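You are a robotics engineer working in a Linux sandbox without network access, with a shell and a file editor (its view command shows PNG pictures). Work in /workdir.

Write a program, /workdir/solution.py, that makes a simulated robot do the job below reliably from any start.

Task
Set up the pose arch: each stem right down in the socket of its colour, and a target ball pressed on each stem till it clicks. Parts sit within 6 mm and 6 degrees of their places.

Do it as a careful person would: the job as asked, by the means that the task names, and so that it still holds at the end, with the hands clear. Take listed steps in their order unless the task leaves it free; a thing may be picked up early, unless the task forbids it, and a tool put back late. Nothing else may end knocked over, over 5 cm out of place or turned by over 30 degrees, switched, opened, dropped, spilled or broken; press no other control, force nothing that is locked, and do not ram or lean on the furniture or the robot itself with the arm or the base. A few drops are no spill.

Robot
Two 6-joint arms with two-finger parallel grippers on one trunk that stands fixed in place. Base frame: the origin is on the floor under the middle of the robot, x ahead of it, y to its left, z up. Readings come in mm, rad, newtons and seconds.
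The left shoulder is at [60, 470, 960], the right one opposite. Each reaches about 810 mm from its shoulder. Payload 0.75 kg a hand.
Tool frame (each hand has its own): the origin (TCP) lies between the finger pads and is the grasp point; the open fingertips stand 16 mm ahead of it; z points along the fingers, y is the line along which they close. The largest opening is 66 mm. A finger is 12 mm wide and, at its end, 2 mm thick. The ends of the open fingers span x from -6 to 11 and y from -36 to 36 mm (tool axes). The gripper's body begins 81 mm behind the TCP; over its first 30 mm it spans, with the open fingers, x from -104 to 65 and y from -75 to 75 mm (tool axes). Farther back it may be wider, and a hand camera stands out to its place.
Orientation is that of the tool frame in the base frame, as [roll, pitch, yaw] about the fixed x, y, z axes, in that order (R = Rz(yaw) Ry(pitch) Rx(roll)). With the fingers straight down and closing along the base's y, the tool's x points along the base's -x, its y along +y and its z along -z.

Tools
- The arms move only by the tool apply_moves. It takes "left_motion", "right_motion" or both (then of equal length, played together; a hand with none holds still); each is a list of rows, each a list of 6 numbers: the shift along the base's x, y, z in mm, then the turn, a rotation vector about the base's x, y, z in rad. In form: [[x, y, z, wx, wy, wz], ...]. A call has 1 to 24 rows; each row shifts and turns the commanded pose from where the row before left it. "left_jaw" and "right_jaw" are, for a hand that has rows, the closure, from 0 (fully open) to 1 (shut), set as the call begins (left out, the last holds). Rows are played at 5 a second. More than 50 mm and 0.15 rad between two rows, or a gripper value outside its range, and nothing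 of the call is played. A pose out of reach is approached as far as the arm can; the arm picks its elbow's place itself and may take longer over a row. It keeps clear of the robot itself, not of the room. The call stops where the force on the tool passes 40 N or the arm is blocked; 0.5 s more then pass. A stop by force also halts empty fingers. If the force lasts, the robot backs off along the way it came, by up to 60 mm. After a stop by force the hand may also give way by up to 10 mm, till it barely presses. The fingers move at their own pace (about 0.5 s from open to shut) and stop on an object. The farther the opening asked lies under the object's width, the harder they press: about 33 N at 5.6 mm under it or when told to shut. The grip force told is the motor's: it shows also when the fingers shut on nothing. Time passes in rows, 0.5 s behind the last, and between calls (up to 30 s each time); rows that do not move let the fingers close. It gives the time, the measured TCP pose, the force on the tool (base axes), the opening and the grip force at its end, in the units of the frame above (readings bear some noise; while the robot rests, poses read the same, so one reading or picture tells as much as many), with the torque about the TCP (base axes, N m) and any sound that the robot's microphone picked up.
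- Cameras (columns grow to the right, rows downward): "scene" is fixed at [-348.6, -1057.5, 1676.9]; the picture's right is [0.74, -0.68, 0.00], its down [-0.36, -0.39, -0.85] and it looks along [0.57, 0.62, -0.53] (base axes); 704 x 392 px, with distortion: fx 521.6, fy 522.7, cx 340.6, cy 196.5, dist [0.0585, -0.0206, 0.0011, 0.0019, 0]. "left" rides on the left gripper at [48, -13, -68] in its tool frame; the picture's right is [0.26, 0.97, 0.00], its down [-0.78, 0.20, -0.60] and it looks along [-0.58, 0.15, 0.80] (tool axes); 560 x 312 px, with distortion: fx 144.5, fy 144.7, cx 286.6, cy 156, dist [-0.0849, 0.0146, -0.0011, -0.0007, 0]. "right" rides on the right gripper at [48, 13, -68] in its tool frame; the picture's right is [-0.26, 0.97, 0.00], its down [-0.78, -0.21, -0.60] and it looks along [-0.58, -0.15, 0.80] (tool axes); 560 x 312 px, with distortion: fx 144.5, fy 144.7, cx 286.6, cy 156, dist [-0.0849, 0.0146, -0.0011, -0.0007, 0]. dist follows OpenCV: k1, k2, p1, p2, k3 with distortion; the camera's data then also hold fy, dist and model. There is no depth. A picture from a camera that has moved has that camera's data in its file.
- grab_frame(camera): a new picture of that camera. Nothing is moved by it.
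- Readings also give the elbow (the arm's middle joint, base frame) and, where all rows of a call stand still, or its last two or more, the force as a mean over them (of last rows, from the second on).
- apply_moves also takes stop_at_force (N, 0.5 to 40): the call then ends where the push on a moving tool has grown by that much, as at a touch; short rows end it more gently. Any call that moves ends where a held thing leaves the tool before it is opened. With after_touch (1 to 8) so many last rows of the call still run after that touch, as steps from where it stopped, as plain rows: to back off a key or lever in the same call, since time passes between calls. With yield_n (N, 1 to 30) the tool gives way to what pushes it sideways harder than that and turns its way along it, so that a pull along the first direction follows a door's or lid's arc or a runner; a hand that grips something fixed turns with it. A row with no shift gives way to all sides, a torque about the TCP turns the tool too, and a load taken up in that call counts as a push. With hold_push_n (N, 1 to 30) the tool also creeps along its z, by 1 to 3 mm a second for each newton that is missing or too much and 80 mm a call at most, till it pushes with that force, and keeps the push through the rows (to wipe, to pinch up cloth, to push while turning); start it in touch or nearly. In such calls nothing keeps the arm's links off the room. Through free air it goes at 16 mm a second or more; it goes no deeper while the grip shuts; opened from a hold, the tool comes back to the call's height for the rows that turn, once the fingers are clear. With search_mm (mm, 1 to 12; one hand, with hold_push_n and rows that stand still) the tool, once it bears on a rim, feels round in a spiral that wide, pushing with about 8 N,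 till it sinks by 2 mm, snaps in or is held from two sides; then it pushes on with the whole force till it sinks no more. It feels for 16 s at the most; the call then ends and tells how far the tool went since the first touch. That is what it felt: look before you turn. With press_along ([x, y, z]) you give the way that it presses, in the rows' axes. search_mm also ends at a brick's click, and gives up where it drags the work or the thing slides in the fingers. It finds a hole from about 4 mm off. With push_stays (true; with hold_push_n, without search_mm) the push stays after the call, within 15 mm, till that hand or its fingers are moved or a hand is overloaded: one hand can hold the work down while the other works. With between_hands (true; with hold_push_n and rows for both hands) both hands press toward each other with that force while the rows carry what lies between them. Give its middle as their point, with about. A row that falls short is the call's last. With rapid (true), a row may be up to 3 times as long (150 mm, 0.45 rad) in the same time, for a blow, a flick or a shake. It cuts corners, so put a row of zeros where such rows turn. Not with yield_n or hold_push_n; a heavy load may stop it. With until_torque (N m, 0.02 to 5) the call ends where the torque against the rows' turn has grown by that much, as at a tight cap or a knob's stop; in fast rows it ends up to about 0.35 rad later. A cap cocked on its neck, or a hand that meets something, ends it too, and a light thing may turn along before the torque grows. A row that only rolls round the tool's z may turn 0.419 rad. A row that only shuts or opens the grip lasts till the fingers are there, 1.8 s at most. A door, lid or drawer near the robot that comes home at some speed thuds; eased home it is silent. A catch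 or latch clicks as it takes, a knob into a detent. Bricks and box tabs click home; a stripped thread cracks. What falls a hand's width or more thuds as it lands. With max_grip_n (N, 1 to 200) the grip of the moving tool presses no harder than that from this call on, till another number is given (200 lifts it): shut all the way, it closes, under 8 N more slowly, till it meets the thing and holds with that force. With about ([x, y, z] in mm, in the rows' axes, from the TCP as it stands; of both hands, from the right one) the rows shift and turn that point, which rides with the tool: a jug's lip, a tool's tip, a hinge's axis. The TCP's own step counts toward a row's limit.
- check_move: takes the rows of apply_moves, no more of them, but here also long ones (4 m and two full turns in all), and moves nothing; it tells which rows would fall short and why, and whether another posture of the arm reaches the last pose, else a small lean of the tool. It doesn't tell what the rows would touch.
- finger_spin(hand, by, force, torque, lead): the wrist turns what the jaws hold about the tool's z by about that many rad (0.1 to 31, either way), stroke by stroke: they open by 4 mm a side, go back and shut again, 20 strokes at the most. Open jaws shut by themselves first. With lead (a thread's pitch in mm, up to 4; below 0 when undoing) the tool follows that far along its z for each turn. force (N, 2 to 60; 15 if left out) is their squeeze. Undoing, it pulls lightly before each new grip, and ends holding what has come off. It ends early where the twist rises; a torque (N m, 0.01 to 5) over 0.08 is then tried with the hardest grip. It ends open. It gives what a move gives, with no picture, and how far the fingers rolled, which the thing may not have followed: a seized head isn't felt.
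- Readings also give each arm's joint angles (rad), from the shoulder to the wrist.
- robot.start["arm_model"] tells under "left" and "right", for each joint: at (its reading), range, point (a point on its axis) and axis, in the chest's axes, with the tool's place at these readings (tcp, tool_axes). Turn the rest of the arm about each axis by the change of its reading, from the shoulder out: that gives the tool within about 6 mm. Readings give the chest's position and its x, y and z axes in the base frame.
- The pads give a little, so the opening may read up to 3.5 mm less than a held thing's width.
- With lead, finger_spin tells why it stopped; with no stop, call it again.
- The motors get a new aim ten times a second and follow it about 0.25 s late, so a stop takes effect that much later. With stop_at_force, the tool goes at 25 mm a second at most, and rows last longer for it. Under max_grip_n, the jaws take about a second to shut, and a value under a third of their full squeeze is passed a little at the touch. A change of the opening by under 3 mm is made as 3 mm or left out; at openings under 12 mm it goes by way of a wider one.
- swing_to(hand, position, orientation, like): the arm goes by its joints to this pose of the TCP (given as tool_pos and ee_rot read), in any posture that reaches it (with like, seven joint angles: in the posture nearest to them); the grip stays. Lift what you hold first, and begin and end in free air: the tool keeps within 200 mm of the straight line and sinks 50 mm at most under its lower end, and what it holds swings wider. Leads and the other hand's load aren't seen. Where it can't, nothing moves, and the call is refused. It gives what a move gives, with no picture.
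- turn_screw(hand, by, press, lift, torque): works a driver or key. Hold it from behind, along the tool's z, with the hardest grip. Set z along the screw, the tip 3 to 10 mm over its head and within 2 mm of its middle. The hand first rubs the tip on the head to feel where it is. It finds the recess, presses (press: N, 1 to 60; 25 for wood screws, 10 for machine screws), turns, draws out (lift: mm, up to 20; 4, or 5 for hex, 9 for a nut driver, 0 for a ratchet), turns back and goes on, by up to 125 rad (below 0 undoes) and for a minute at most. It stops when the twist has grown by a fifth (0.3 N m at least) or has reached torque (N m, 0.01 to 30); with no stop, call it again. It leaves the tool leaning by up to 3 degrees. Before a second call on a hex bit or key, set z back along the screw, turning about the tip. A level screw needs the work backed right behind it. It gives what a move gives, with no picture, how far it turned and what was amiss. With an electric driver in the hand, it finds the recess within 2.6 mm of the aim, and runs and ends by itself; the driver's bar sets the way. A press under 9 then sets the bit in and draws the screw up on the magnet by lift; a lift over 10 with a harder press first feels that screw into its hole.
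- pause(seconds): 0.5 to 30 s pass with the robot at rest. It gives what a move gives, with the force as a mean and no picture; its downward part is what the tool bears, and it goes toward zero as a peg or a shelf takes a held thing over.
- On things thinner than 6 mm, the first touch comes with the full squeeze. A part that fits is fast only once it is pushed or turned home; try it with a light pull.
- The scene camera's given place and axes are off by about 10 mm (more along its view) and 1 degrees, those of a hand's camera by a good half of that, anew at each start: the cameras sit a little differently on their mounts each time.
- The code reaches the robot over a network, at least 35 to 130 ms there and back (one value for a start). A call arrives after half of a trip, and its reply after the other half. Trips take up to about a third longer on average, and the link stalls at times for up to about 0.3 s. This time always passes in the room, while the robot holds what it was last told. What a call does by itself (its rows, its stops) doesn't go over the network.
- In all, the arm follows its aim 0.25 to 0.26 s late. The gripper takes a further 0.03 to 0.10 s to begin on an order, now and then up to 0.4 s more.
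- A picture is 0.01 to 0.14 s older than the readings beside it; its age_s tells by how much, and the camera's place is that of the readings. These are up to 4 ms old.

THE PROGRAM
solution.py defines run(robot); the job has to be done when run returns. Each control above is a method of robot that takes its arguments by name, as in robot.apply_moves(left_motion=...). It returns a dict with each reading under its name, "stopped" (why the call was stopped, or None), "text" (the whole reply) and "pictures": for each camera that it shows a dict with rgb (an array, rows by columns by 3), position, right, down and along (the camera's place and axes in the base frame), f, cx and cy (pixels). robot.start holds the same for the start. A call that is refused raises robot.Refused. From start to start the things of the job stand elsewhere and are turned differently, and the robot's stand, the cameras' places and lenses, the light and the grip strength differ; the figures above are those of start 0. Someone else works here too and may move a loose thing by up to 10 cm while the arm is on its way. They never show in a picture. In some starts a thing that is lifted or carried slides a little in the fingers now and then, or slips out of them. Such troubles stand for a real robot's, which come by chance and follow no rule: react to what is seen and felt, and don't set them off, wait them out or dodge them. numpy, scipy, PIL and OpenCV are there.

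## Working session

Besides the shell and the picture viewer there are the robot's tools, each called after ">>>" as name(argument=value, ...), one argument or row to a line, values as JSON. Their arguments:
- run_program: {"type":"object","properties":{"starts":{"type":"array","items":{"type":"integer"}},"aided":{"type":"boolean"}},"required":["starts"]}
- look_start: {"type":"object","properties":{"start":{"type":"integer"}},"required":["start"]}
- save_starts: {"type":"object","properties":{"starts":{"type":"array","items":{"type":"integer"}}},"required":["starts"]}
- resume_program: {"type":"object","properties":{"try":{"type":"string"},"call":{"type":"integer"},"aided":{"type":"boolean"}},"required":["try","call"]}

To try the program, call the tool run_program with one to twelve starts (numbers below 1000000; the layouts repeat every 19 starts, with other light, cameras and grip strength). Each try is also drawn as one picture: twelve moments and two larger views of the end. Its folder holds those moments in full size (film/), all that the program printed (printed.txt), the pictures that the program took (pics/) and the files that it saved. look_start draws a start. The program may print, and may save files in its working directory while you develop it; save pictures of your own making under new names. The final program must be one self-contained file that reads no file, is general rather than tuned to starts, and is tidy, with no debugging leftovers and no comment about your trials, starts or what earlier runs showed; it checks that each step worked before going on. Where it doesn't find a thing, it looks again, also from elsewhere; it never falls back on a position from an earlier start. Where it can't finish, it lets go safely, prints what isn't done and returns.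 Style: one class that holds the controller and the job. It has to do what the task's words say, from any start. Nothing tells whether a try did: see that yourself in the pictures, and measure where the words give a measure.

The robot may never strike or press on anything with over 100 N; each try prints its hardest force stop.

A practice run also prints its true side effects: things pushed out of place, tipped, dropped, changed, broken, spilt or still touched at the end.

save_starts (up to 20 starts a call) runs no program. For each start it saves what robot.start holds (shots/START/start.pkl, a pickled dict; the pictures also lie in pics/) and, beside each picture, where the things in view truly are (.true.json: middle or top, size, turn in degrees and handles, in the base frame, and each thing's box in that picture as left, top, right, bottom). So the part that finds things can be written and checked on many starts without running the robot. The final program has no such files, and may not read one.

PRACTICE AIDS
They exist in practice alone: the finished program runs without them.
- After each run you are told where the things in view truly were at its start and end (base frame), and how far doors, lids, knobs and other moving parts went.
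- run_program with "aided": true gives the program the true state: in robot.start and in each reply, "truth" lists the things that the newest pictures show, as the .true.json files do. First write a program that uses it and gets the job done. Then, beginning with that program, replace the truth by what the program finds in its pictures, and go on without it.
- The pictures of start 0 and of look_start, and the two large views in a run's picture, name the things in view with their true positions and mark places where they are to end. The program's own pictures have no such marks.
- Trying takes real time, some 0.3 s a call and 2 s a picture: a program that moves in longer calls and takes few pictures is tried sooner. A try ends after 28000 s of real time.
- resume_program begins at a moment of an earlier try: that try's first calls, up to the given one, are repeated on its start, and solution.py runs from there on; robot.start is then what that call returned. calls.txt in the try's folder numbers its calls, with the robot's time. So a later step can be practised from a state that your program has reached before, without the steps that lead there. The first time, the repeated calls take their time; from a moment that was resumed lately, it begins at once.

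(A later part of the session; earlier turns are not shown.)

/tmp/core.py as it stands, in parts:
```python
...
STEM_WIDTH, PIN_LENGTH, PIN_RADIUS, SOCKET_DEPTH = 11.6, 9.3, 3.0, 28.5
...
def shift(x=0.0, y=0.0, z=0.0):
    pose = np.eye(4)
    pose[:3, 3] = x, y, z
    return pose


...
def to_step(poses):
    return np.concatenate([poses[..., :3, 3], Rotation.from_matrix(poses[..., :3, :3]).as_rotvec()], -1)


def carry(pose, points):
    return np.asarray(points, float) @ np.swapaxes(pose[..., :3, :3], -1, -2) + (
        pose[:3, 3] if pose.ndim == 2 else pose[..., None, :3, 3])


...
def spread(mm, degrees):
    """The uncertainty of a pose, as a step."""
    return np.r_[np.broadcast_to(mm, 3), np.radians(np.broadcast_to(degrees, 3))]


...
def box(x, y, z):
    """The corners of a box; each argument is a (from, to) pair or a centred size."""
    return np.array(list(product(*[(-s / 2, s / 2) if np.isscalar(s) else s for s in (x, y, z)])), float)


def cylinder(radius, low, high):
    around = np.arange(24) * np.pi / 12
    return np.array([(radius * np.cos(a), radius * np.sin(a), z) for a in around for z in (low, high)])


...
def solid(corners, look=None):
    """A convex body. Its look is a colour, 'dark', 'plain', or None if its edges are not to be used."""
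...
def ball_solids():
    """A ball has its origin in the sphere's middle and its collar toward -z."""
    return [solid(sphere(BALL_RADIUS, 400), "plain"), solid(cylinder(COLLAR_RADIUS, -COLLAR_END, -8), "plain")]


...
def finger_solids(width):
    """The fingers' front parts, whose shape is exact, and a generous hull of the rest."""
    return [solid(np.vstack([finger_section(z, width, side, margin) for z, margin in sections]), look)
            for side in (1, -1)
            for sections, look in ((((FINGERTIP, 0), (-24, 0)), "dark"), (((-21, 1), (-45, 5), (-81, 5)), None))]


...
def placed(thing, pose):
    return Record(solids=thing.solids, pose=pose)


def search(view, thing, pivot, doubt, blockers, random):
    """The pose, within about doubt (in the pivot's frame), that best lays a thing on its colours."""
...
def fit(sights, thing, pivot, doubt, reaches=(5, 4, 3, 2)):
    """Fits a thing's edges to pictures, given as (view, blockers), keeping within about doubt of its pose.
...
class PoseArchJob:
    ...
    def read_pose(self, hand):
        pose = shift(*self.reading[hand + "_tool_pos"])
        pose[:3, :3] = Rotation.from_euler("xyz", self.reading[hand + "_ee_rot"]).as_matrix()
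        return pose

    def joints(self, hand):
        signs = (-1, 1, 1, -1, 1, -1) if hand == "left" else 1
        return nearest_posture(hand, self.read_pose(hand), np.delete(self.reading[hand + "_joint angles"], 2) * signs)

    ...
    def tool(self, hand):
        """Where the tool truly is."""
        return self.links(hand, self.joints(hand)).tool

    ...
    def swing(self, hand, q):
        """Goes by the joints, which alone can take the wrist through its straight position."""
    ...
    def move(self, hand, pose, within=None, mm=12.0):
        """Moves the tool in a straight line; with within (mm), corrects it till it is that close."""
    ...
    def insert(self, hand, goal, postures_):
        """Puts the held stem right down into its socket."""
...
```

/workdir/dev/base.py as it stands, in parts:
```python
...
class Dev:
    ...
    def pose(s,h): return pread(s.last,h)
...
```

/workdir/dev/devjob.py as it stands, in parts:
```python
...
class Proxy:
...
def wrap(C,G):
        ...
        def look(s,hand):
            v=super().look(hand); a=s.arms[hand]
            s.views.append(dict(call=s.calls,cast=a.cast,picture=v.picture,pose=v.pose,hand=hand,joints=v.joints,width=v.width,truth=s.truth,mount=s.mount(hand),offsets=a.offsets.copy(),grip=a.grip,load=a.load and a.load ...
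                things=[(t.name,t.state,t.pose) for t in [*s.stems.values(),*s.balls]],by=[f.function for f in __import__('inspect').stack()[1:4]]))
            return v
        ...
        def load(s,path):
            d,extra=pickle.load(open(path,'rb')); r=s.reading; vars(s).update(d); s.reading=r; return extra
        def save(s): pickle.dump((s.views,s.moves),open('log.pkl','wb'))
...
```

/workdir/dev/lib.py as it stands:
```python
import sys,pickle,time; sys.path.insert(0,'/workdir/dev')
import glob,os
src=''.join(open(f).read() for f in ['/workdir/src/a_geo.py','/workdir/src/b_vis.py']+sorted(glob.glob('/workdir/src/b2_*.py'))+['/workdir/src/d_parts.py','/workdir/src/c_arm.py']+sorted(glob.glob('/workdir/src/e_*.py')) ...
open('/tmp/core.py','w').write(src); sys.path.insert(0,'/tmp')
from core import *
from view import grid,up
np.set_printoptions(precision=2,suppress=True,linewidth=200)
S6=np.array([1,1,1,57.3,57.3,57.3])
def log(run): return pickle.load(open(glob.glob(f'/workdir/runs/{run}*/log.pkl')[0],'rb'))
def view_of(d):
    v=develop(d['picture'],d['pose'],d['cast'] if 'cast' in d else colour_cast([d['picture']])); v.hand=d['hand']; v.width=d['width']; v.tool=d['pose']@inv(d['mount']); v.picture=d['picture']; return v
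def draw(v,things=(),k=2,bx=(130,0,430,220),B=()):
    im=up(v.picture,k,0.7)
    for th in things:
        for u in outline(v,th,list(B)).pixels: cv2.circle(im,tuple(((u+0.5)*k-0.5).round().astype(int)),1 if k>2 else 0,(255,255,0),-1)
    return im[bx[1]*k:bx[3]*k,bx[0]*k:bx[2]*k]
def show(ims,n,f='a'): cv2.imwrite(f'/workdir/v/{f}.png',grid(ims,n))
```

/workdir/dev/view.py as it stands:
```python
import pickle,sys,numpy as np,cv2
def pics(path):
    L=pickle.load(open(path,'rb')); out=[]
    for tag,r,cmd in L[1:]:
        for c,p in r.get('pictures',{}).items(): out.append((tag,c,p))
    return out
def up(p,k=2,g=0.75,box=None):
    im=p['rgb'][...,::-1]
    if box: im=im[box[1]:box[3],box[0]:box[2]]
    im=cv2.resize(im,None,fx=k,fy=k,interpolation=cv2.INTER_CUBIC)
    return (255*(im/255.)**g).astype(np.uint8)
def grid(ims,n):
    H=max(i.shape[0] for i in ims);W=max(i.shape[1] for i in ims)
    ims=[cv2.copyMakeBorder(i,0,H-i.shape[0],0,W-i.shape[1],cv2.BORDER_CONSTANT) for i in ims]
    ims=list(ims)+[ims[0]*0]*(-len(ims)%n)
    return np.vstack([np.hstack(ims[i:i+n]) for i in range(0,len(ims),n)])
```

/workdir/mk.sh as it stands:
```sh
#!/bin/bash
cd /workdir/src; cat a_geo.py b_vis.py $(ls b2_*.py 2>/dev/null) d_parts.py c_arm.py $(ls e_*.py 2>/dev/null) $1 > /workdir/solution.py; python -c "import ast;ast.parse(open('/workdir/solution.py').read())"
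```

>>> resume_program(
  try="012_start5",
  call=119,
)

```text
start 5: the program ran to its end; ended at 325 s after 144 calls; force stops 0; side effects: arch ball1 is still touched; picture: runs/016_start5/film.png
truly, at the start (base frame, mm): red stem middle [370.0, 275.0, 788.0], turned -90.0 degrees; yellow stem middle [370.0, 410.0, 798.0], turned -90.0 degrees; green stem middle [370.0, 230.0, 808.0], turned -90.0 degrees; blue stem middle [370.0, 320.0, 798.0], turned -90.0 degrees; purple stem middle [370.0, 365.0, 788.0], turned -90.0 degrees; target ball middle [284.0, -63.0, 753.0], turned 162.0 degrees; target ball middle [450.0, -240.0, 753.0], turned 123.0 degrees; target ball middle [370.0, -250.0, 765.0], turned 90.0 degrees; target ball middle [290.0, -210.0, 753.0], turned 88.0 degrees; target ball middle [262.0, -263.0, 752.0], turned 94.0 degrees
truly, at the end (base frame, mm): red stem middle [370.0, 275.0, 788.0], turned -90.0 degrees; yellow stem middle [370.0, 410.0, 798.0], turned -90.0 degrees; green stem middle [510.0, 30.0, 868.0], turned -180.0 degrees; blue stem middle [370.0, 320.0, 798.0], turned -90.0 degrees; purple stem middle [370.0, 365.0, 788.0], turned -90.0 degrees; target ball middle [284.0, -63.0, 753.0], turned 162.0 degrees; target ball middle [510.0, 35.0, 951.0], turned -158.0 degrees; target ball middle [370.0, -250.0, 765.0], turned 90.0 degrees; target ball middle [290.0, -210.0, 753.0], turned 88.0 degrees; target ball middle [262.0, -263.0, 752.0], turned 94.0 degrees; leaflet middle [764.0, -8.0, 873.0], turned -80.0 degrees
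near [-0.12  2.18 -2.09  0.24 -0.46 -0.1 ] [ 7. 15.] [14. 20.]
lat [-0.69  2.26 -2.04 -0.42 -0.68  0.36] [23. 45.] [42. 74.]
spin [ 1.22  2.05 -3.18 -0.32 -0.19 -1.19] [23. 49.] [50. 76.]
all [-0.29  2.24 -2.63 -0.4   0.48  1.25] [20. 57.] [ 67. 112.]
peck 0 0 [-0.06  0.35 12.83] [0.41 0.46 8.91] 
peck -1 0 [-0.71  0.22 12.31] [-0.72  0.49  3.84] IN
peck 1 0 [ 1.12  0.03 12.34] [ 0.81 -0.55  5.14] IN
peck -2 0 [-2.23 -0.09 12.47] [-1.83 -0.27  9.13] 
peck 2 0 [ 2.59 -0.28 11.78] [ 3.11 -0.42  8.86] 
peck -3 0 [-3.38  0.28 11.27] [-2.32  1.04  9.28] 
peck 3 0 [ 1.73 -0.07 10.82] [2.95 0.61 8.98] 
peck -4 0 [-3.87 -0.37 11.13] [-3.79 -0.63  9.52] 
peck 4 0 [ 4.97 -0.35 13.  ] [ 4.72 -0.14  8.86] 
peck 0.0 -1 [-0.04 -0.39 12.4 ] [-0.5  -1.5   1.96] IN
peck 0.0 1 [ 0.66  1.39 12.18] [0.2  1.89 9.01] 
peck 0.0 -2 [ 0.2  -1.8  12.69] [-0.21 -1.46  2.11] IN
peck 0.0 2 [ 0.14  2.15 12.2 ] [0.96 2.78 8.96] 
peck 0.0 -3 [ 0.9  -1.47 14.03] [ 0.99 -2.25  8.98] 
peck 0.0 3 [-0.66  2.92 10.23] [0.16 3.54 9.21]
```

```bash
cd /workdir; cat > src/z_t7.py <<'E'

import sys,pickle,time,os; sys.path.insert(0,'/workdir/dev')
from devjob import wrap
S6=np.array([1,1,1,57.3,57.3,57.3])
def run(robot):
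    J=wrap(PoseArchJob,globals())(robot,True)
    s=os.getcwd().split('start')[-1]
    ex=J.load('/workdir/runs/012_start%s/pre.pkl'%s); hand,seat=ex['hand'],ex['seat']; arm=J.arms[hand]; stem=J.stems['green']
    G=inv(arm.grip); D=PIN_LENGTH
    seat=seat@shift(*{'7':(1.2,1.0,-0.9),'13':(2.0,-1.1,0),'18':(1.6,-1.3,-0.5),'5':(-0.3,1.4,-2.6)}[s])
    now=lambda:(inv(seat)@J.tool(hand)@arm.grip)[:3,3]
    try:
        for x,y in ((2.2,0),(-2.2,0),(0,2),(0,-2),(3,2)):
            at=seat@shift(x,y)
            J.move(hand,at@shift(z=D+3)@G,within=0.7)
            J.move(hand,at@shift(z=D-2)@G,mm=2); b=now(); t=J.reading['time']
            J.reading=J.robot.apply_moves(**{hand+'_motion':[[0]*6]*10},hold_push_n=8,search_mm=4,press_along=(-seat[:3,2]).tolist())
            print(x,y,b,now(),round(J.reading['time']-t,1),J.reading['stopped'],seat[:3,:3].T@J.reading[hand+'_contact_force'])
            arm.aim=J.read_pose(hand); arm.synced=False
            J.look(hand)
            c=now(); J.move(hand,seat@shift(c[0],c[1],D+5)@G); J.swing(hand,J.joints(hand))
    finally: J.save()
E
./mk.sh z_t7.py
```

```text
(no output)
```

>>> resume_program(
  try="012_start7",
  call=130,
)

```text
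start 7: the program ran to its end; ended at 307 s after 46 calls; force stops 0; side effects: arch ball3 is still touched; picture: runs/017_start7/film.png
truly, at the start (base frame, mm): red stem middle [370.0, 175.0, 788.0], turned -90.0 degrees; yellow stem middle [370.0, 310.0, 798.0], turned -90.0 degrees; green stem middle [370.0, 130.0, 808.0], turned -90.0 degrees; blue stem middle [370.0, 220.0, 798.0], turned -90.0 degrees; purple stem middle [370.0, 265.0, 788.0], turned -90.0 degrees; target ball middle [282.0, -271.0, 753.0], turned -129.0 degrees; target ball middle [352.0, -294.0, 759.0], turned -69.0 degrees; target ball middle [358.0, -354.0, 759.0], turned 68.0 degrees; target ball middle [481.0, -305.0, 753.0], turned 1.0 degrees; target ball middle [300.0, -422.0, 753.0], turned -41.0 degrees
truly, at the end (base frame, mm): red stem middle [370.0, 175.0, 788.0], turned -90.0 degrees; yellow stem middle [370.0, 310.0, 798.0], turned -90.0 degrees; green stem middle [510.0, -70.0, 868.0], turned -90.0 degrees; blue stem middle [370.0, 220.0, 798.0], turned -90.0 degrees; purple stem middle [370.0, 265.0, 788.0], turned -90.0 degrees; target ball middle [282.0, -271.0, 753.0], turned -129.0 degrees; target ball middle [352.0, -294.0, 759.0], turned -69.0 degrees; target ball middle [358.0, -354.0, 759.0], turned 68.0 degrees; target ball middle [506.0, -73.0, 949.0], turned -125.0 degrees; target ball middle [300.0, -422.0, 753.0], turned -41.0 degrees; leaflet middle [746.0, -150.0, 873.0], turned -103.0 degrees
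   #137 text: the right tool went since the first touch: [-2.0, 7.2, -6.9] | stopped in row 10 (right hand): it sank and bears again, or is held from two sides; the commanded pose is now the measured one
2.2 0 [ 2.25 -0.5   9.92] [10.72 -0.05  3.05] 8.6 stopped in row 10 (right hand): it sank and bears again, or is held from two sides; the commanded pose is now the measured one [ 0.92  0.9  -0.78]
   #149 text: the right tool went since the first touch: [1.7, 0.4, -0.4]
-2.2 0 [-2.51  0.31  7.16] [-0.73 -3.21 -0.55] 18.0 None [-0.47 -2.13  9.89]
   #158 text: the right tool went since the first touch: [1.7, 0.7, -0.6]
0 2 [-0.31  1.94  8.21] [ 2.42 -2.28 -0.89] 18.2 None [ 1.8  -5.84 10.51]
   #166 text: the right tool went since the first touch: [0.4, 0.8, -0.2]
0 -2 [-0.03 -1.13  4.91] [ 2.09 -2.99 -0.68] 18.2 None [-2.32  5.38  9.78]
   #173 text: the right tool went since the first touch: [1.1, -0.9, -1.3]
3 2 [2.39 2.47 7.97] [ 2.76 -0.12 -1.91] 18.2 None [ 2.6  -7.15 10.42]
```

>>> resume_program(
  try="012_start18",
  call=146,
)

```text
start 18: the program ran to its end; ended at 336 s after 45 calls; force stops 0; side effects: arch ball2 is still touched; picture: runs/018_start18/film.png
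truly, at the start (base frame, mm): red stem middle [370.0, 275.0, 788.0], turned -90.0 degrees; yellow stem middle [370.0, 410.0, 798.0], turned -90.0 degrees; green stem middle [370.0, 230.0, 808.0], turned -90.0 degrees; blue stem middle [370.0, 320.0, 798.0], turned -90.0 degrees; purple stem middle [370.0, 365.0, 788.0], turned -90.0 degrees; target ball middle [295.0, -119.0, 753.0], turned 59.0 degrees; target ball middle [390.0, -171.0, 758.0], turned 5.0 degrees; target ball middle [581.0, -250.0, 753.0], turned -40.0 degrees; target ball middle [332.0, -318.0, 753.0], turned 37.0 degrees; target ball middle [292.0, -322.0, 753.0], turned 139.0 degrees
truly, at the end (base frame, mm): red stem middle [370.0, 275.0, 788.0], turned -90.0 degrees; yellow stem middle [370.0, 410.0, 798.0], turned -90.0 degrees; green stem middle [510.0, 31.0, 871.0], turned -180.0 degrees; blue stem middle [370.0, 320.0, 798.0], turned -90.0 degrees; purple stem middle [370.0, 365.0, 788.0], turned -90.0 degrees; target ball middle [295.0, -119.0, 753.0], turned 59.0 degrees; target ball middle [390.0, -171.0, 758.0], turned 5.0 degrees; target ball middle [511.0, 36.0, 970.0], turned -87.0 degrees; target ball middle [332.0, -318.0, 753.0], turned 37.0 degrees; target ball middle [292.0, -322.0, 753.0], turned 139.0 degrees; leaflet middle [787.0, -42.0, 873.0], turned -81.0 degrees
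   #151 text: the right tool went since the first touch: [-0.7, -2.0, -6.2] | stopped in row 10 (right hand): it sank and bears again, or is held from two sides; the commanded pose is now the measured one
2.2 0 [ 1.83 -0.33  9.29] [ 1.44 -0.49  3.35] 10.3 stopped in row 10 (right hand): it sank and bears again, or is held from two sides; the commanded pose is now the measured one [-3.63  6.49 -0.04]
   #159 text: the right tool went since the first touch: [1.4, 1.4, -0.9]
-2.2 0 [-2.6   0.32 10.47] [ 0.06 -1.8   9.37] 17.6 None [ 2.44 -3.18 11.57]
   #166 text: the right tool went since the first touch: [1.3, 4.1, -8.3] | stopped in row 10 (right hand): it sank and bears again, or is held from two sides; the commanded pose is now the measured one
0 2 [0.5  0.62 9.81] [ 5.41 -0.82  1.27] 12.0 stopped in row 10 (right hand): it sank and bears again, or is held from two sides; the commanded pose is now the measured one [-0.3   0.7   0.21]
   #177 text: the right tool went since the first touch: [1.7, 1.9, -0.5]
0 -2 [ 0.68 -1.63  9.58] [ 3.3  -4.34  8.9 ] 17.6 None [ 2.14 -3.37  9.67]
   #188 text: the right tool went since the first touch: [1.3, -0.2, -5.4] | stopped in row 10 (right hand): it sank and bears again, or is held from two sides; the commanded pose is now the measured one
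3 2 [3.52 2.24 9.1 ] [4.7  0.69 3.48] 14.7 stopped in row 10 (right hand): it sank and bears again, or is held from two sides; the commanded pose is now the measured one [-4.13  5.79 -1.15]
```

```bash
cd /workdir; cat runs/017*/printed.txt runs/018*/printed.txt | cut -c1-330
```

```text
   #137 text: the right tool went since the first touch: [-2.0, 7.2, -6.9] | stopped in row 10 (right hand): it sank and bears again, or is held from two sides; the commanded pose is now the measured one
2.2 0 [ 2.25 -0.5   9.92] [10.72 -0.05  3.05] 8.6 stopped in row 10 (right hand): it sank and bears again, or is held from two sides; the commanded pose is now the measured one [ 0.92  0.9  -0.78]
   #149 text: the right tool went since the first touch: [1.7, 0.4, -0.4]
-2.2 0 [-2.51  0.31  7.16] [-0.73 -3.21 -0.55] 18.0 None [-0.47 -2.13  9.89]
   #158 text: the right tool went since the first touch: [1.7, 0.7, -0.6]
0 2 [-0.31  1.94  8.21] [ 2.42 -2.28 -0.89] 18.2 None [ 1.8  -5.84 10.51]
   #166 text: the right tool went since the first touch: [0.4, 0.8, -0.2]
0 -2 [-0.03 -1.13  4.91] [ 2.09 -2.99 -0.68] 18.2 None [-2.32  5.38  9.78]
   #173 text: the right tool went since the first touch: [1.1, -0.9, -1.3]
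3 2 [2.39 2.47 7.97] [ 2.76 -0.12 -1.91] 18.2 None [ 2.6  -7.15 10.42]
   #151 text: the right tool went since the first touch: [-0.7, -2.0, -6.2] | stopped in row 10 (right hand): it sank and bears again, or is held from two sides; the commanded pose is now the measured one
2.2 0 [ 1.83 -0.33  9.29] [ 1.44 -0.49  3.35] 10.3 stopped in row 10 (right hand): it sank and bears again, or is held from two sides; the commanded pose is now the measured one [-3.63  6.49 -0.04]
   #159 text: the right tool went since the first touch: [1.4, 1.4, -0.9]
-2.2 0 [-2.6   0.32 10.47] [ 0.06 -1.8   9.37] 17.6 None [ 2.44 -3.18 11.57]
   #166 text: the right tool went since the first touch: [1.3, 4.1, -8.3] | stopped in row 10 (right hand): it sank and bears again, or is held from two sides; the commanded pose is now the measured one
0 2 [0.5  0.62 9.81] [ 5.41 -0.82  1.27] 12.0 stopped in row 10 (right hand): it sank and bears again, or is held from two sides; the commanded pose is now the measured one [-0.3   0.7   0.21]
   #177 text: the right tool went since the first touch: [1.7, 1.9, -0.5]
0 -2 [ 0.68 -1.63  9.58] [ 3.3  -4.34  8.9 ] 17.6 None [ 2.14 -3.37  9.67]
   #188 text: the right tool went since the first touch: [1.3, -0.2, -5.4] | stopped in row 10 (right hand): it sank and bears again, or is held from two sides; the commanded pose is now the measured one
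3 2 [3.52 2.24 9.1 ] [4.7  0.69 3.48] 14.7 stopped in row 10 (right hand): it sank and bears again, or is held from two sides; the commanded pose is now the measured one [-4.13  5.79 -1.15]
```

```bash
cd /workdir; cat > /tmp/c2.py <<'E'
exec(open('/workdir/dev/lib.py').read())
import core
rng=np.random.default_rng(0)
def stem_model(w,ch,pinr,pinl):
    h=w/2; pts=np.array([(a*h,b*(h-ch),z) for a in (1,-1) for b in (1,-1) for z in (0,124-pinl)]+[(a*(h-ch),b*h,z) for a in (1,-1) for b in (1,-1) for z in (0,124-pinl)]) if ch else box(w,w,(0,124-pinl))
    return [solid(pts,'green'),solid(cylinder(pinr,124-pinl-1,124),'plain')]
HOLE={7:(1.24,1.11),13:(2.3,-1.27),18:(1.8,-1.28),5:(-0.3,1.54)}
D={}
for s,r in ((7,13),(13,14),(18,15),(5,16)):
    V,M=log('%03d_start%d'%(r,s)); st,ex=pickle.load(open('/workdir/runs/012_start%d/pre.pkl'%s,'rb'))
    n=6 if s in (7,5) else 5
    vs=[view_of(d) for d in V[:n]]; D[s]=(vs,st,ex,V[0]['grip'])
for w,ch in ((11.6,0),(11.8,0),(12,0),(12,0.5),(12,0.9)):
  print(w,ch)
  for s,(vs,st,ex,grip) in D.items():
    stem=Record(solids=stem_model(w,ch,3,9.3),pose=st['stems']['green'].pose); top=ex['seat']@shift(z=-24); doubt=spread((3,3,2),(1.2,1.2,3))
    B=lambda v:[Record(solids=finger_solids(v.width),pose=v.tool),Record(solids=ball_solids(),pose=v.tool@grip)]
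    start=search(vs[-1],stem,top,doubt,B(vs[-1]),rng); out=[]
    for sub in ([-1],[0],[0,1,2,-1],[0,3,4,-1],range(len(vs))):
        f=fit([(vs[k],B(vs[k])) for k in sub],placed(stem,start),top,doubt)
        out.append(f'{to_step(inv(top)@f.pose@inv(stem.pose)@top)[:2]-HOLE[s]} {f.share:.2f}')
    print('  ',s,*out)
for s,(vs,st,ex,grip) in D.items():
    for v in vs[::2]:
        ball=Record(solids=ball_solids(),pose=v.tool@grip)
        f=fit([(v,[Record(solids=finger_solids(v.width),pose=v.tool)])],ball,ball.pose,spread((2,2,2),(4,4,0.1)),(3,2,2))
        print(s,'ball',to_step(inv(ball.pose)@f.pose)*S6,'mouth',carry(inv(ball.pose)@f.pose,[0,0,-24]),f.met,f.seen)
E
python /tmp/c2.py
```

```text
11.6 0
   7 [ 0.64 -0.14] 0.87 [-1.7   0.44] 0.90 [-1.1   0.31] 0.82 [0.18 0.07] 0.81 [-0.29  0.19] 0.74
   13 [-2.07  0.53] 0.82 [-1.41  0.51] 0.77 [-1.9   0.51] 0.84 [-0.99  0.41] 0.80 [-1.33  0.5 ] 0.81
   18 [-4.02  0.15] 0.91 [-2.16 -0.11] 0.80 [-1.46 -0.2 ] 0.79 [-1.08 -0.21] 0.78 [-1.2 -0.2] 0.77
   5 [1.35 0.52] 0.58 [0.91 0.79] 0.63 [-0.42  0.73] 0.57 [1.54 0.52] 0.54 [0.01 0.67] 0.46
11.8 0
   7 [ 1.23 -0.18] 0.93 [-1.07  0.41] 0.84 [-1.04  0.33] 0.80 [0.27 0.09] 0.81 [-0.18  0.2 ] 0.75
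   13 [-1.08  0.35] 0.89 [-0.37  0.37] 0.83 [-1.7   0.48] 0.82 [-0.79  0.35] 0.79 [-1.38  0.49] 0.74
   18 [-2.32 -0.03] 0.87 [-1.58 -0.14] 0.80 [-1.21 -0.24] 0.80 [-1.06 -0.19] 0.82 [-1.12 -0.21] 0.77
   5 [1.19 0.52] 0.66 [0.76 0.79] 0.52 [-0.28  0.75] 0.56 [1.58 0.53] 0.54 [0.23 0.69] 0.43
12 0
   7 [ 0.73 -0.07] 0.96 [-0.7   0.43] 0.77 [-0.99  0.34] 0.80 [0.44 0.09] 0.77 [-0.43  0.28] 0.73
   13 [0.39 0.1 ] 0.87 [0.88 0.16] 0.78 [-1.57  0.48] 0.79 [-0.49  0.27] 0.79 [-1.23  0.46] 0.74
   18 [-1.26 -0.13] 0.85 [-0.42 -0.25] 0.94 [-1.08 -0.23] 0.81 [-0.9 -0.2] 0.81 [-0.92 -0.24] 0.79
   5 [1.91 0.43] 0.65 [0.86 0.83] 0.55 [-0.19  0.75] 0.54 [1.62 0.55] 0.61 [0.95 0.59] 0.50
12 0.5
   7 [0.41 0.03] 0.86 [-0.68  0.41] 0.81 [-1.11  0.34] 0.79 [0.27 0.11] 0.77 [-0.18  0.21] 0.75
   13 [-2.06  0.54] 0.87 [-0.49  0.36] 0.78 [-1.88  0.48] 0.86 [-0.89  0.36] 0.86 [-1.28  0.48] 0.81
   18 [-1.41 -0.09] 0.70 [ 0.43 -0.4 ] 0.93 [-1.4  -0.19] 0.75 [-1.05 -0.19] 0.69 [-1.03 -0.24] 0.74
   5 [1.16 0.55] 0.65 [1.59 0.66] 0.65 [-0.41  0.71] 0.56 [1.58 0.56] 0.59 [1.12 0.48] 0.49
12 0.9
   7 [ 2.41 -0.3 ] 0.86 [-0.67  0.38] 0.79 [-1.02  0.35] 0.79 [0.32 0.14] 0.74 [-0.53  0.31] 0.72
   13 [-3.26  0.75] 0.91 [-0.68  0.47] 0.82 [-2.04  0.48] 0.82 [-1.2   0.47] 0.75 [-1.19  0.44] 0.74
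   18 [-1.48 -0.08] 0.72 [ 0.18 -0.35] 0.96 [-1.25 -0.19] 0.73 [-1.01 -0.2 ] 0.76 [-1.23 -0.17] 0.72
   5 [0.98 0.58] 0.67 [1.85 0.68] 0.71 [-0.34  0.7 ] 0.61 [1.54 0.55] 0.54 [0.32 0.62] 0.45
7 ball [-0.08  0.03 -0.43  0.98  3.08 -0.  ] mouth [ -1.37   0.44 -24.39] [42. 20.] [42. 28.]
7 ball [-0.54  0.15 -0.57  1.33  4.73 -0.  ] mouth [ -2.52   0.7  -24.48] [42. 18.] [42. 28.]
7 ball [ 0.72 -0.01  0.01  0.46  3.35  0.  ] mouth [ -0.68   0.18 -23.95] [40. 26.] [42. 27.]
13 ball [-1.61  0.12 -1.04  1.86  1.54 -0.  ] mouth [ -2.25   0.9  -25.02] [39. 16.] [45. 18.]
13 ball [-0.41 -0.22 -0.46  2.73  4.5   0.  ] mouth [ -2.29   0.92 -24.36] [40. 17.] [45. 20.]
13 ball [-0.59 -0.12 -0.17  2.44  3.14  0.  ] mouth [ -1.91   0.9  -24.11] [37. 19.] [43. 20.]
18 ball [ 0.29 -0.09 -0.14  0.16  3.28 -0.  ] mouth [ -1.09  -0.02 -24.1 ] [43. 17.] [46. 27.]
18 ball [-0.17  0.05 -0.28  0.43  4.69 -0.  ] mouth [ -2.13   0.23 -24.2 ] [43. 17.] [46. 27.]
18 ball [ 0.37 -0.11 -0.13  0.01  2.25 -0.  ] mouth [ -0.57  -0.11 -24.11] [45. 15.] [45. 27.]
5 ball [ 0.92  0.08  0.13 -0.81 -0.9   0.  ] mouth [  1.3   -0.26 -23.86] [43. 18.] [45. 27.]
5 ball [ 1.13  0.03  0.23 -0.7  -0.53  0.  ] mouth [  1.35  -0.26 -23.77] [43. 21.] [46. 28.]
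5 ball [ 1.33  0.11  0.55 -1.26 -1.49 -0.  ] mouth [  1.95  -0.42 -23.44] [38. 24.] [42. 28.]
```

```bash
cd /workdir; for s in 7 13 18 5; do echo == $s; sed -n '/^take green/,/seated/p' runs/012_start$s/printed.txt | grep -v "^  arch" | cut -c1-170 | head -32; done
```

```text
== 7
take green stem right [  58.35    0.     41.95   -0.   -123.01   -0.  ] [ 0.93  0.95  1.18  1.37  0.57 -1.68] 43
  change [ 1.53 -0.85 -0.54  0.67  0.51  0.31]
  width 11.0 23.4 [-0.06  0.84 -0.62  0.01  0.06 -0.05]
  grip [44.  0.] [51.  0.] [-0.31  0.21  0.07  0.02 -0.17  0.02] | [47.  0.] [-0.47 -0.02  1.2   0.04 -0.83 -0.05] False
  grip [33.  0.] [51.  0.] [ 0.01  0.03 -0.01 -0.04  0.01  0.07] | [34.  0.] [-5.07 -0.13 -2.73  0.07 -1.42 -0.15] False
   push 24.5 0.0 [ 0.37  0.69 25.1  -0.01  0.18  0.08] [ 1.57 -1.94  2.89]
   push 13.1 0.0 [ 1.02  0.85 13.43  0.18  0.11 -0.13] [0.28 0.86 3.21]
   push 1.4 0.0 [ 0.9   0.93  2.28  0.07  0.17 -0.12] [ 1.57 -2.14  3.19]
   push -0.2 0.0 [ 1.1   0.17  2.18 -0.06  0.18 -0.08] [-1.99  6.89  1.76]
   push -0.3 4.0 [ 0.98  0.7  -0.19  0.15 -0.04 -0.03] [-0.74  2.72  7.13]
   push -2.7 4.0 [ 1.16  0.5  -0.31  0.05 -0.2   0.  ] [ 0.54 -1.69  7.79]
   push -2.8 8.0 [ 1.09  0.5  -0.22  0.05 -0.31  0.  ] [-1.57  4.07 11.84]
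  seated [35.  9.] [41. 11.] [0.19 0.44 0.27 0.48 0.5  0.02]
== 13
take green stem left [  58.35    0.     41.95   -0.   -123.01   -0.  ] [-0.93  0.45  2.29  1.92  0.76 -2.72] 43
  change [ 0.61  0.42  0.49 -0.07 -0.34  0.1 ]
  width 11.1 26.0 [-0.59 -0.65 -1.02  0.27  0.04 -0.15]
  grip [52.  0.] [64.  0.] [ 0.02  0.27 -0.05 -0.2   0.08  0.29] | [53.  0.] [-0.93  0.01 -1.76 -0.1   1.22  0.11] False
  grip [48.  0.] [65.  0.] [-0.1  -0.04 -0.01  0.05 -0.06 -0.09] | [53.  0.] [ 6.92 -0.22  3.57  0.12  0.02 -0.07] False
   push 24.5 0.0 [ 0.51  0.73 24.8  -0.08 -0.19  0.01] [ 1.07 -2.21  1.4 ]
   push 12.8 0.0 [ 0.45  0.48 13.62 -0.07  0.05 -0.13] [ 1.21 -0.41  2.99]
   push 1.6 0.0 [ 0.24  0.92  2.77  0.27 -0.04 -0.24] [ 0.61 -0.3   3.4 ]
   push 0.0 0.0 [ 1.09  0.5   0.68  0.24 -0.05  0.11] [-3.6   4.96  3.61]
   push -1.8 0.0 [ 1.42  0.4   0.64  0.29 -0.54 -0.25] [ 6.35 -9.8   0.88]
   push -1.9 4.0 [ 1.38  0.34  0.41  0.07 -0.45 -0.07] [-6.53  8.82  6.72]
   push -2.1 8.0 [ 1.38  0.35  0.23  0.12 -0.19  0.2 ] [-5.04  6.9  10.02]
  seated [40. 12.] [45. 12.] [ 0.12 -0.27  0.08  0.05  0.13 -0.15]
== 18
take green stem left [  58.35    0.     41.95   -0.   -123.01   -0.  ] [-0.93  0.89  1.3   0.57  1.8  -2.66] 43
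  change [ 0.66 -0.64 -2.01  0.28  0.07  0.1 ]
  width 10.8 33.3 [0.37 0.74 0.17 0.08 0.08 0.13]
  grip [91.  4.] [123.   7.] [-0.14 -0.26  0.5   0.18  0.14  0.18] | [99.  6.] [-0.81 -0.12  1.18  0.07  2.79 -0.24] True
  grip [87. 11.] [125.  11.] [ 0.11  0.24 -0.26  0.41 -0.01  0.01] | [92.  6.] [ 2.07  0.07 -0.6   0.06 -2.38  0.19] False
   push 24.5 0.0 [ 1.   -0.63 28.97 -0.55 -0.54  0.13] [-4.17  7.01  3.62]
   push 24.5 0.0 [ 0.96 -0.2  29.02 -0.27 -0.22  0.38] [-5.07  8.81  2.12]
   push 24.5 4.0 [ 1.41 -0.49 29.07  0.22 -0.78 -0.14] [ 1.32 -2.51  8.19]
   push 24.5 8.0 [ 1.33 -0.4  28.96  0.03 -0.72  0.09] [ 1.34 -2.61 11.89]
the green stem didn't enter its socket
  grip [91.  7.] [125.  10.] [ 0.05 -0.01 -0.23  0.05  0.03  0.11] | [89.  9.] [-0.69  0.09  0.19 -0.07 -0.    0.06] False
   push 24.5 0.0 [ 1.42 -0.99 28.85 -0.2  -0.65 -0.1 ] [-0.39 -2.7   5.2 ]
   push 24.5 0.0 [ 1.18 -0.82 28.93 -0.13 -0.47 -0.01] [-4.77  8.51  4.12]
   push 24.5 4.0 [ 1.44 -0.85 28.84 -0.26 -0.59  0.03] [ 1.82 -2.6   8.39]
   push 24.5 8.0 [ 1.41 -0.77 28.74  0.06 -0.58 -0.12] [-1.05  1.9  11.4 ]
the green stem didn't enter its socket
  grip [90.  8.] [125.   9.] [-0.   -0.02 -0.01  0.01 -0.11  0.18] | [89.  8.] [-0.75  0.07  0.5  -0.11 -0.46  0.16] False
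   push 24.5 0.0 [-0.8  -1.79 27.65 -0.29 -0.13 -0.12] [-2.59 -0.88  5.71]
   push 23.7 0.0 [-0.98 -1.69 27.17  0.01 -0.46 -0.19] [-2.88  2.52  6.  ]
   push 23.2 4.0 [-2.58 -0.14 17.33  0.28  0.3   0.07] [-2.08  3.81  2.9 ]
   push 5.3 4.0 [-1.21 -0.61  5.23  0.12 -0.26 -0.27] [ 0.01 -2.29  7.5 ]
   push 0.0 4.0 [-0.44 -0.84  1.33 -0.18 -0.17  0.05] [-3.57  4.02  7.9 ]
   push -1.2 4.0 [ 0.39 -0.78  1.25  0.01 -0.5   0.01] [-3.07  2.32  8.61]
   push -1.3 8.0 [ 0.39 -0.67  1.15  0.01 -0.5   0.01] [ 0.12 -1.39 11.8 ]
  seated [70.  8.] [76.  9.] [-0.06 -0.02 -0.3   0.07 -0.3  -0.62]
== 5
take green stem left [  58.35    0.     41.95   -0.   -123.01   -0.  ] [-0.94  0.88  1.33  0.56  1.76 -2.59] 43
  change [ 1.33 -0.45 -0.39  0.35 -0.05 -0.1 ]
  width 11.0 25.9 [-0.26  0.35 -0.7   0.15  0.25 -0.09]
  grip [48.  0.] [53.  0.] [ 0.15 -0.   -0.02 -0.03  0.11  0.  ] | [49.  0.] [ 0.3   0.02  0.26 -0.12 -0.03  0.02] False
  grip [41.  0.] [52.  0.] [-0.26  0.11  0.02 -0.02 -0.16  0.09] | [44.  0.] [ 6.3  -0.18  2.92  0.11  1.03 -0.14] False
   push 24.5 0.0 [ 0.51 -1.75 27.47 -0.52 -0.15  0.14] [ 2.2  -1.52  2.99]
   push 23.5 0.0 [ 0.84 -1.48 26.23 -0.38 -0.29 -0.13] [ 0.51 -1.1   3.4 ]
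   push 22.2 0.0 [ 0.47 -0.44 25.12 -0.36 -0.12  0.16] [-1.25  4.11  2.11]
   push 13.1 0.0 [ 2.71 -1.67 24.48 -0.57 -0.89 -0.07] [-2.93  3.03  8.31]
   push 12.5 4.0 [-0.14  0.13 11.86 -0.4   0.4   0.26] [ 3.29 -2.83  4.48]
   push 0.0 4.0 [ 0.33  0.04  0.38 -0.34 -0.04 -0.02] [ 1.3  -2.11  4.89]
   push -2.1 4.0 [ 0.4   0.17  0.27 -0.25 -0.05  0.06] [-4.09  8.54  5.32]
   push -2.2 8.0 [ 0.41 -0.35  0.15 -0.33  0.02  0.09] [-2.2   6.12  8.91]
  seated [35.  6.] [40. 10.] [ 0.02 -0.04 -0.09  0.08 -0.17  0.01]
```

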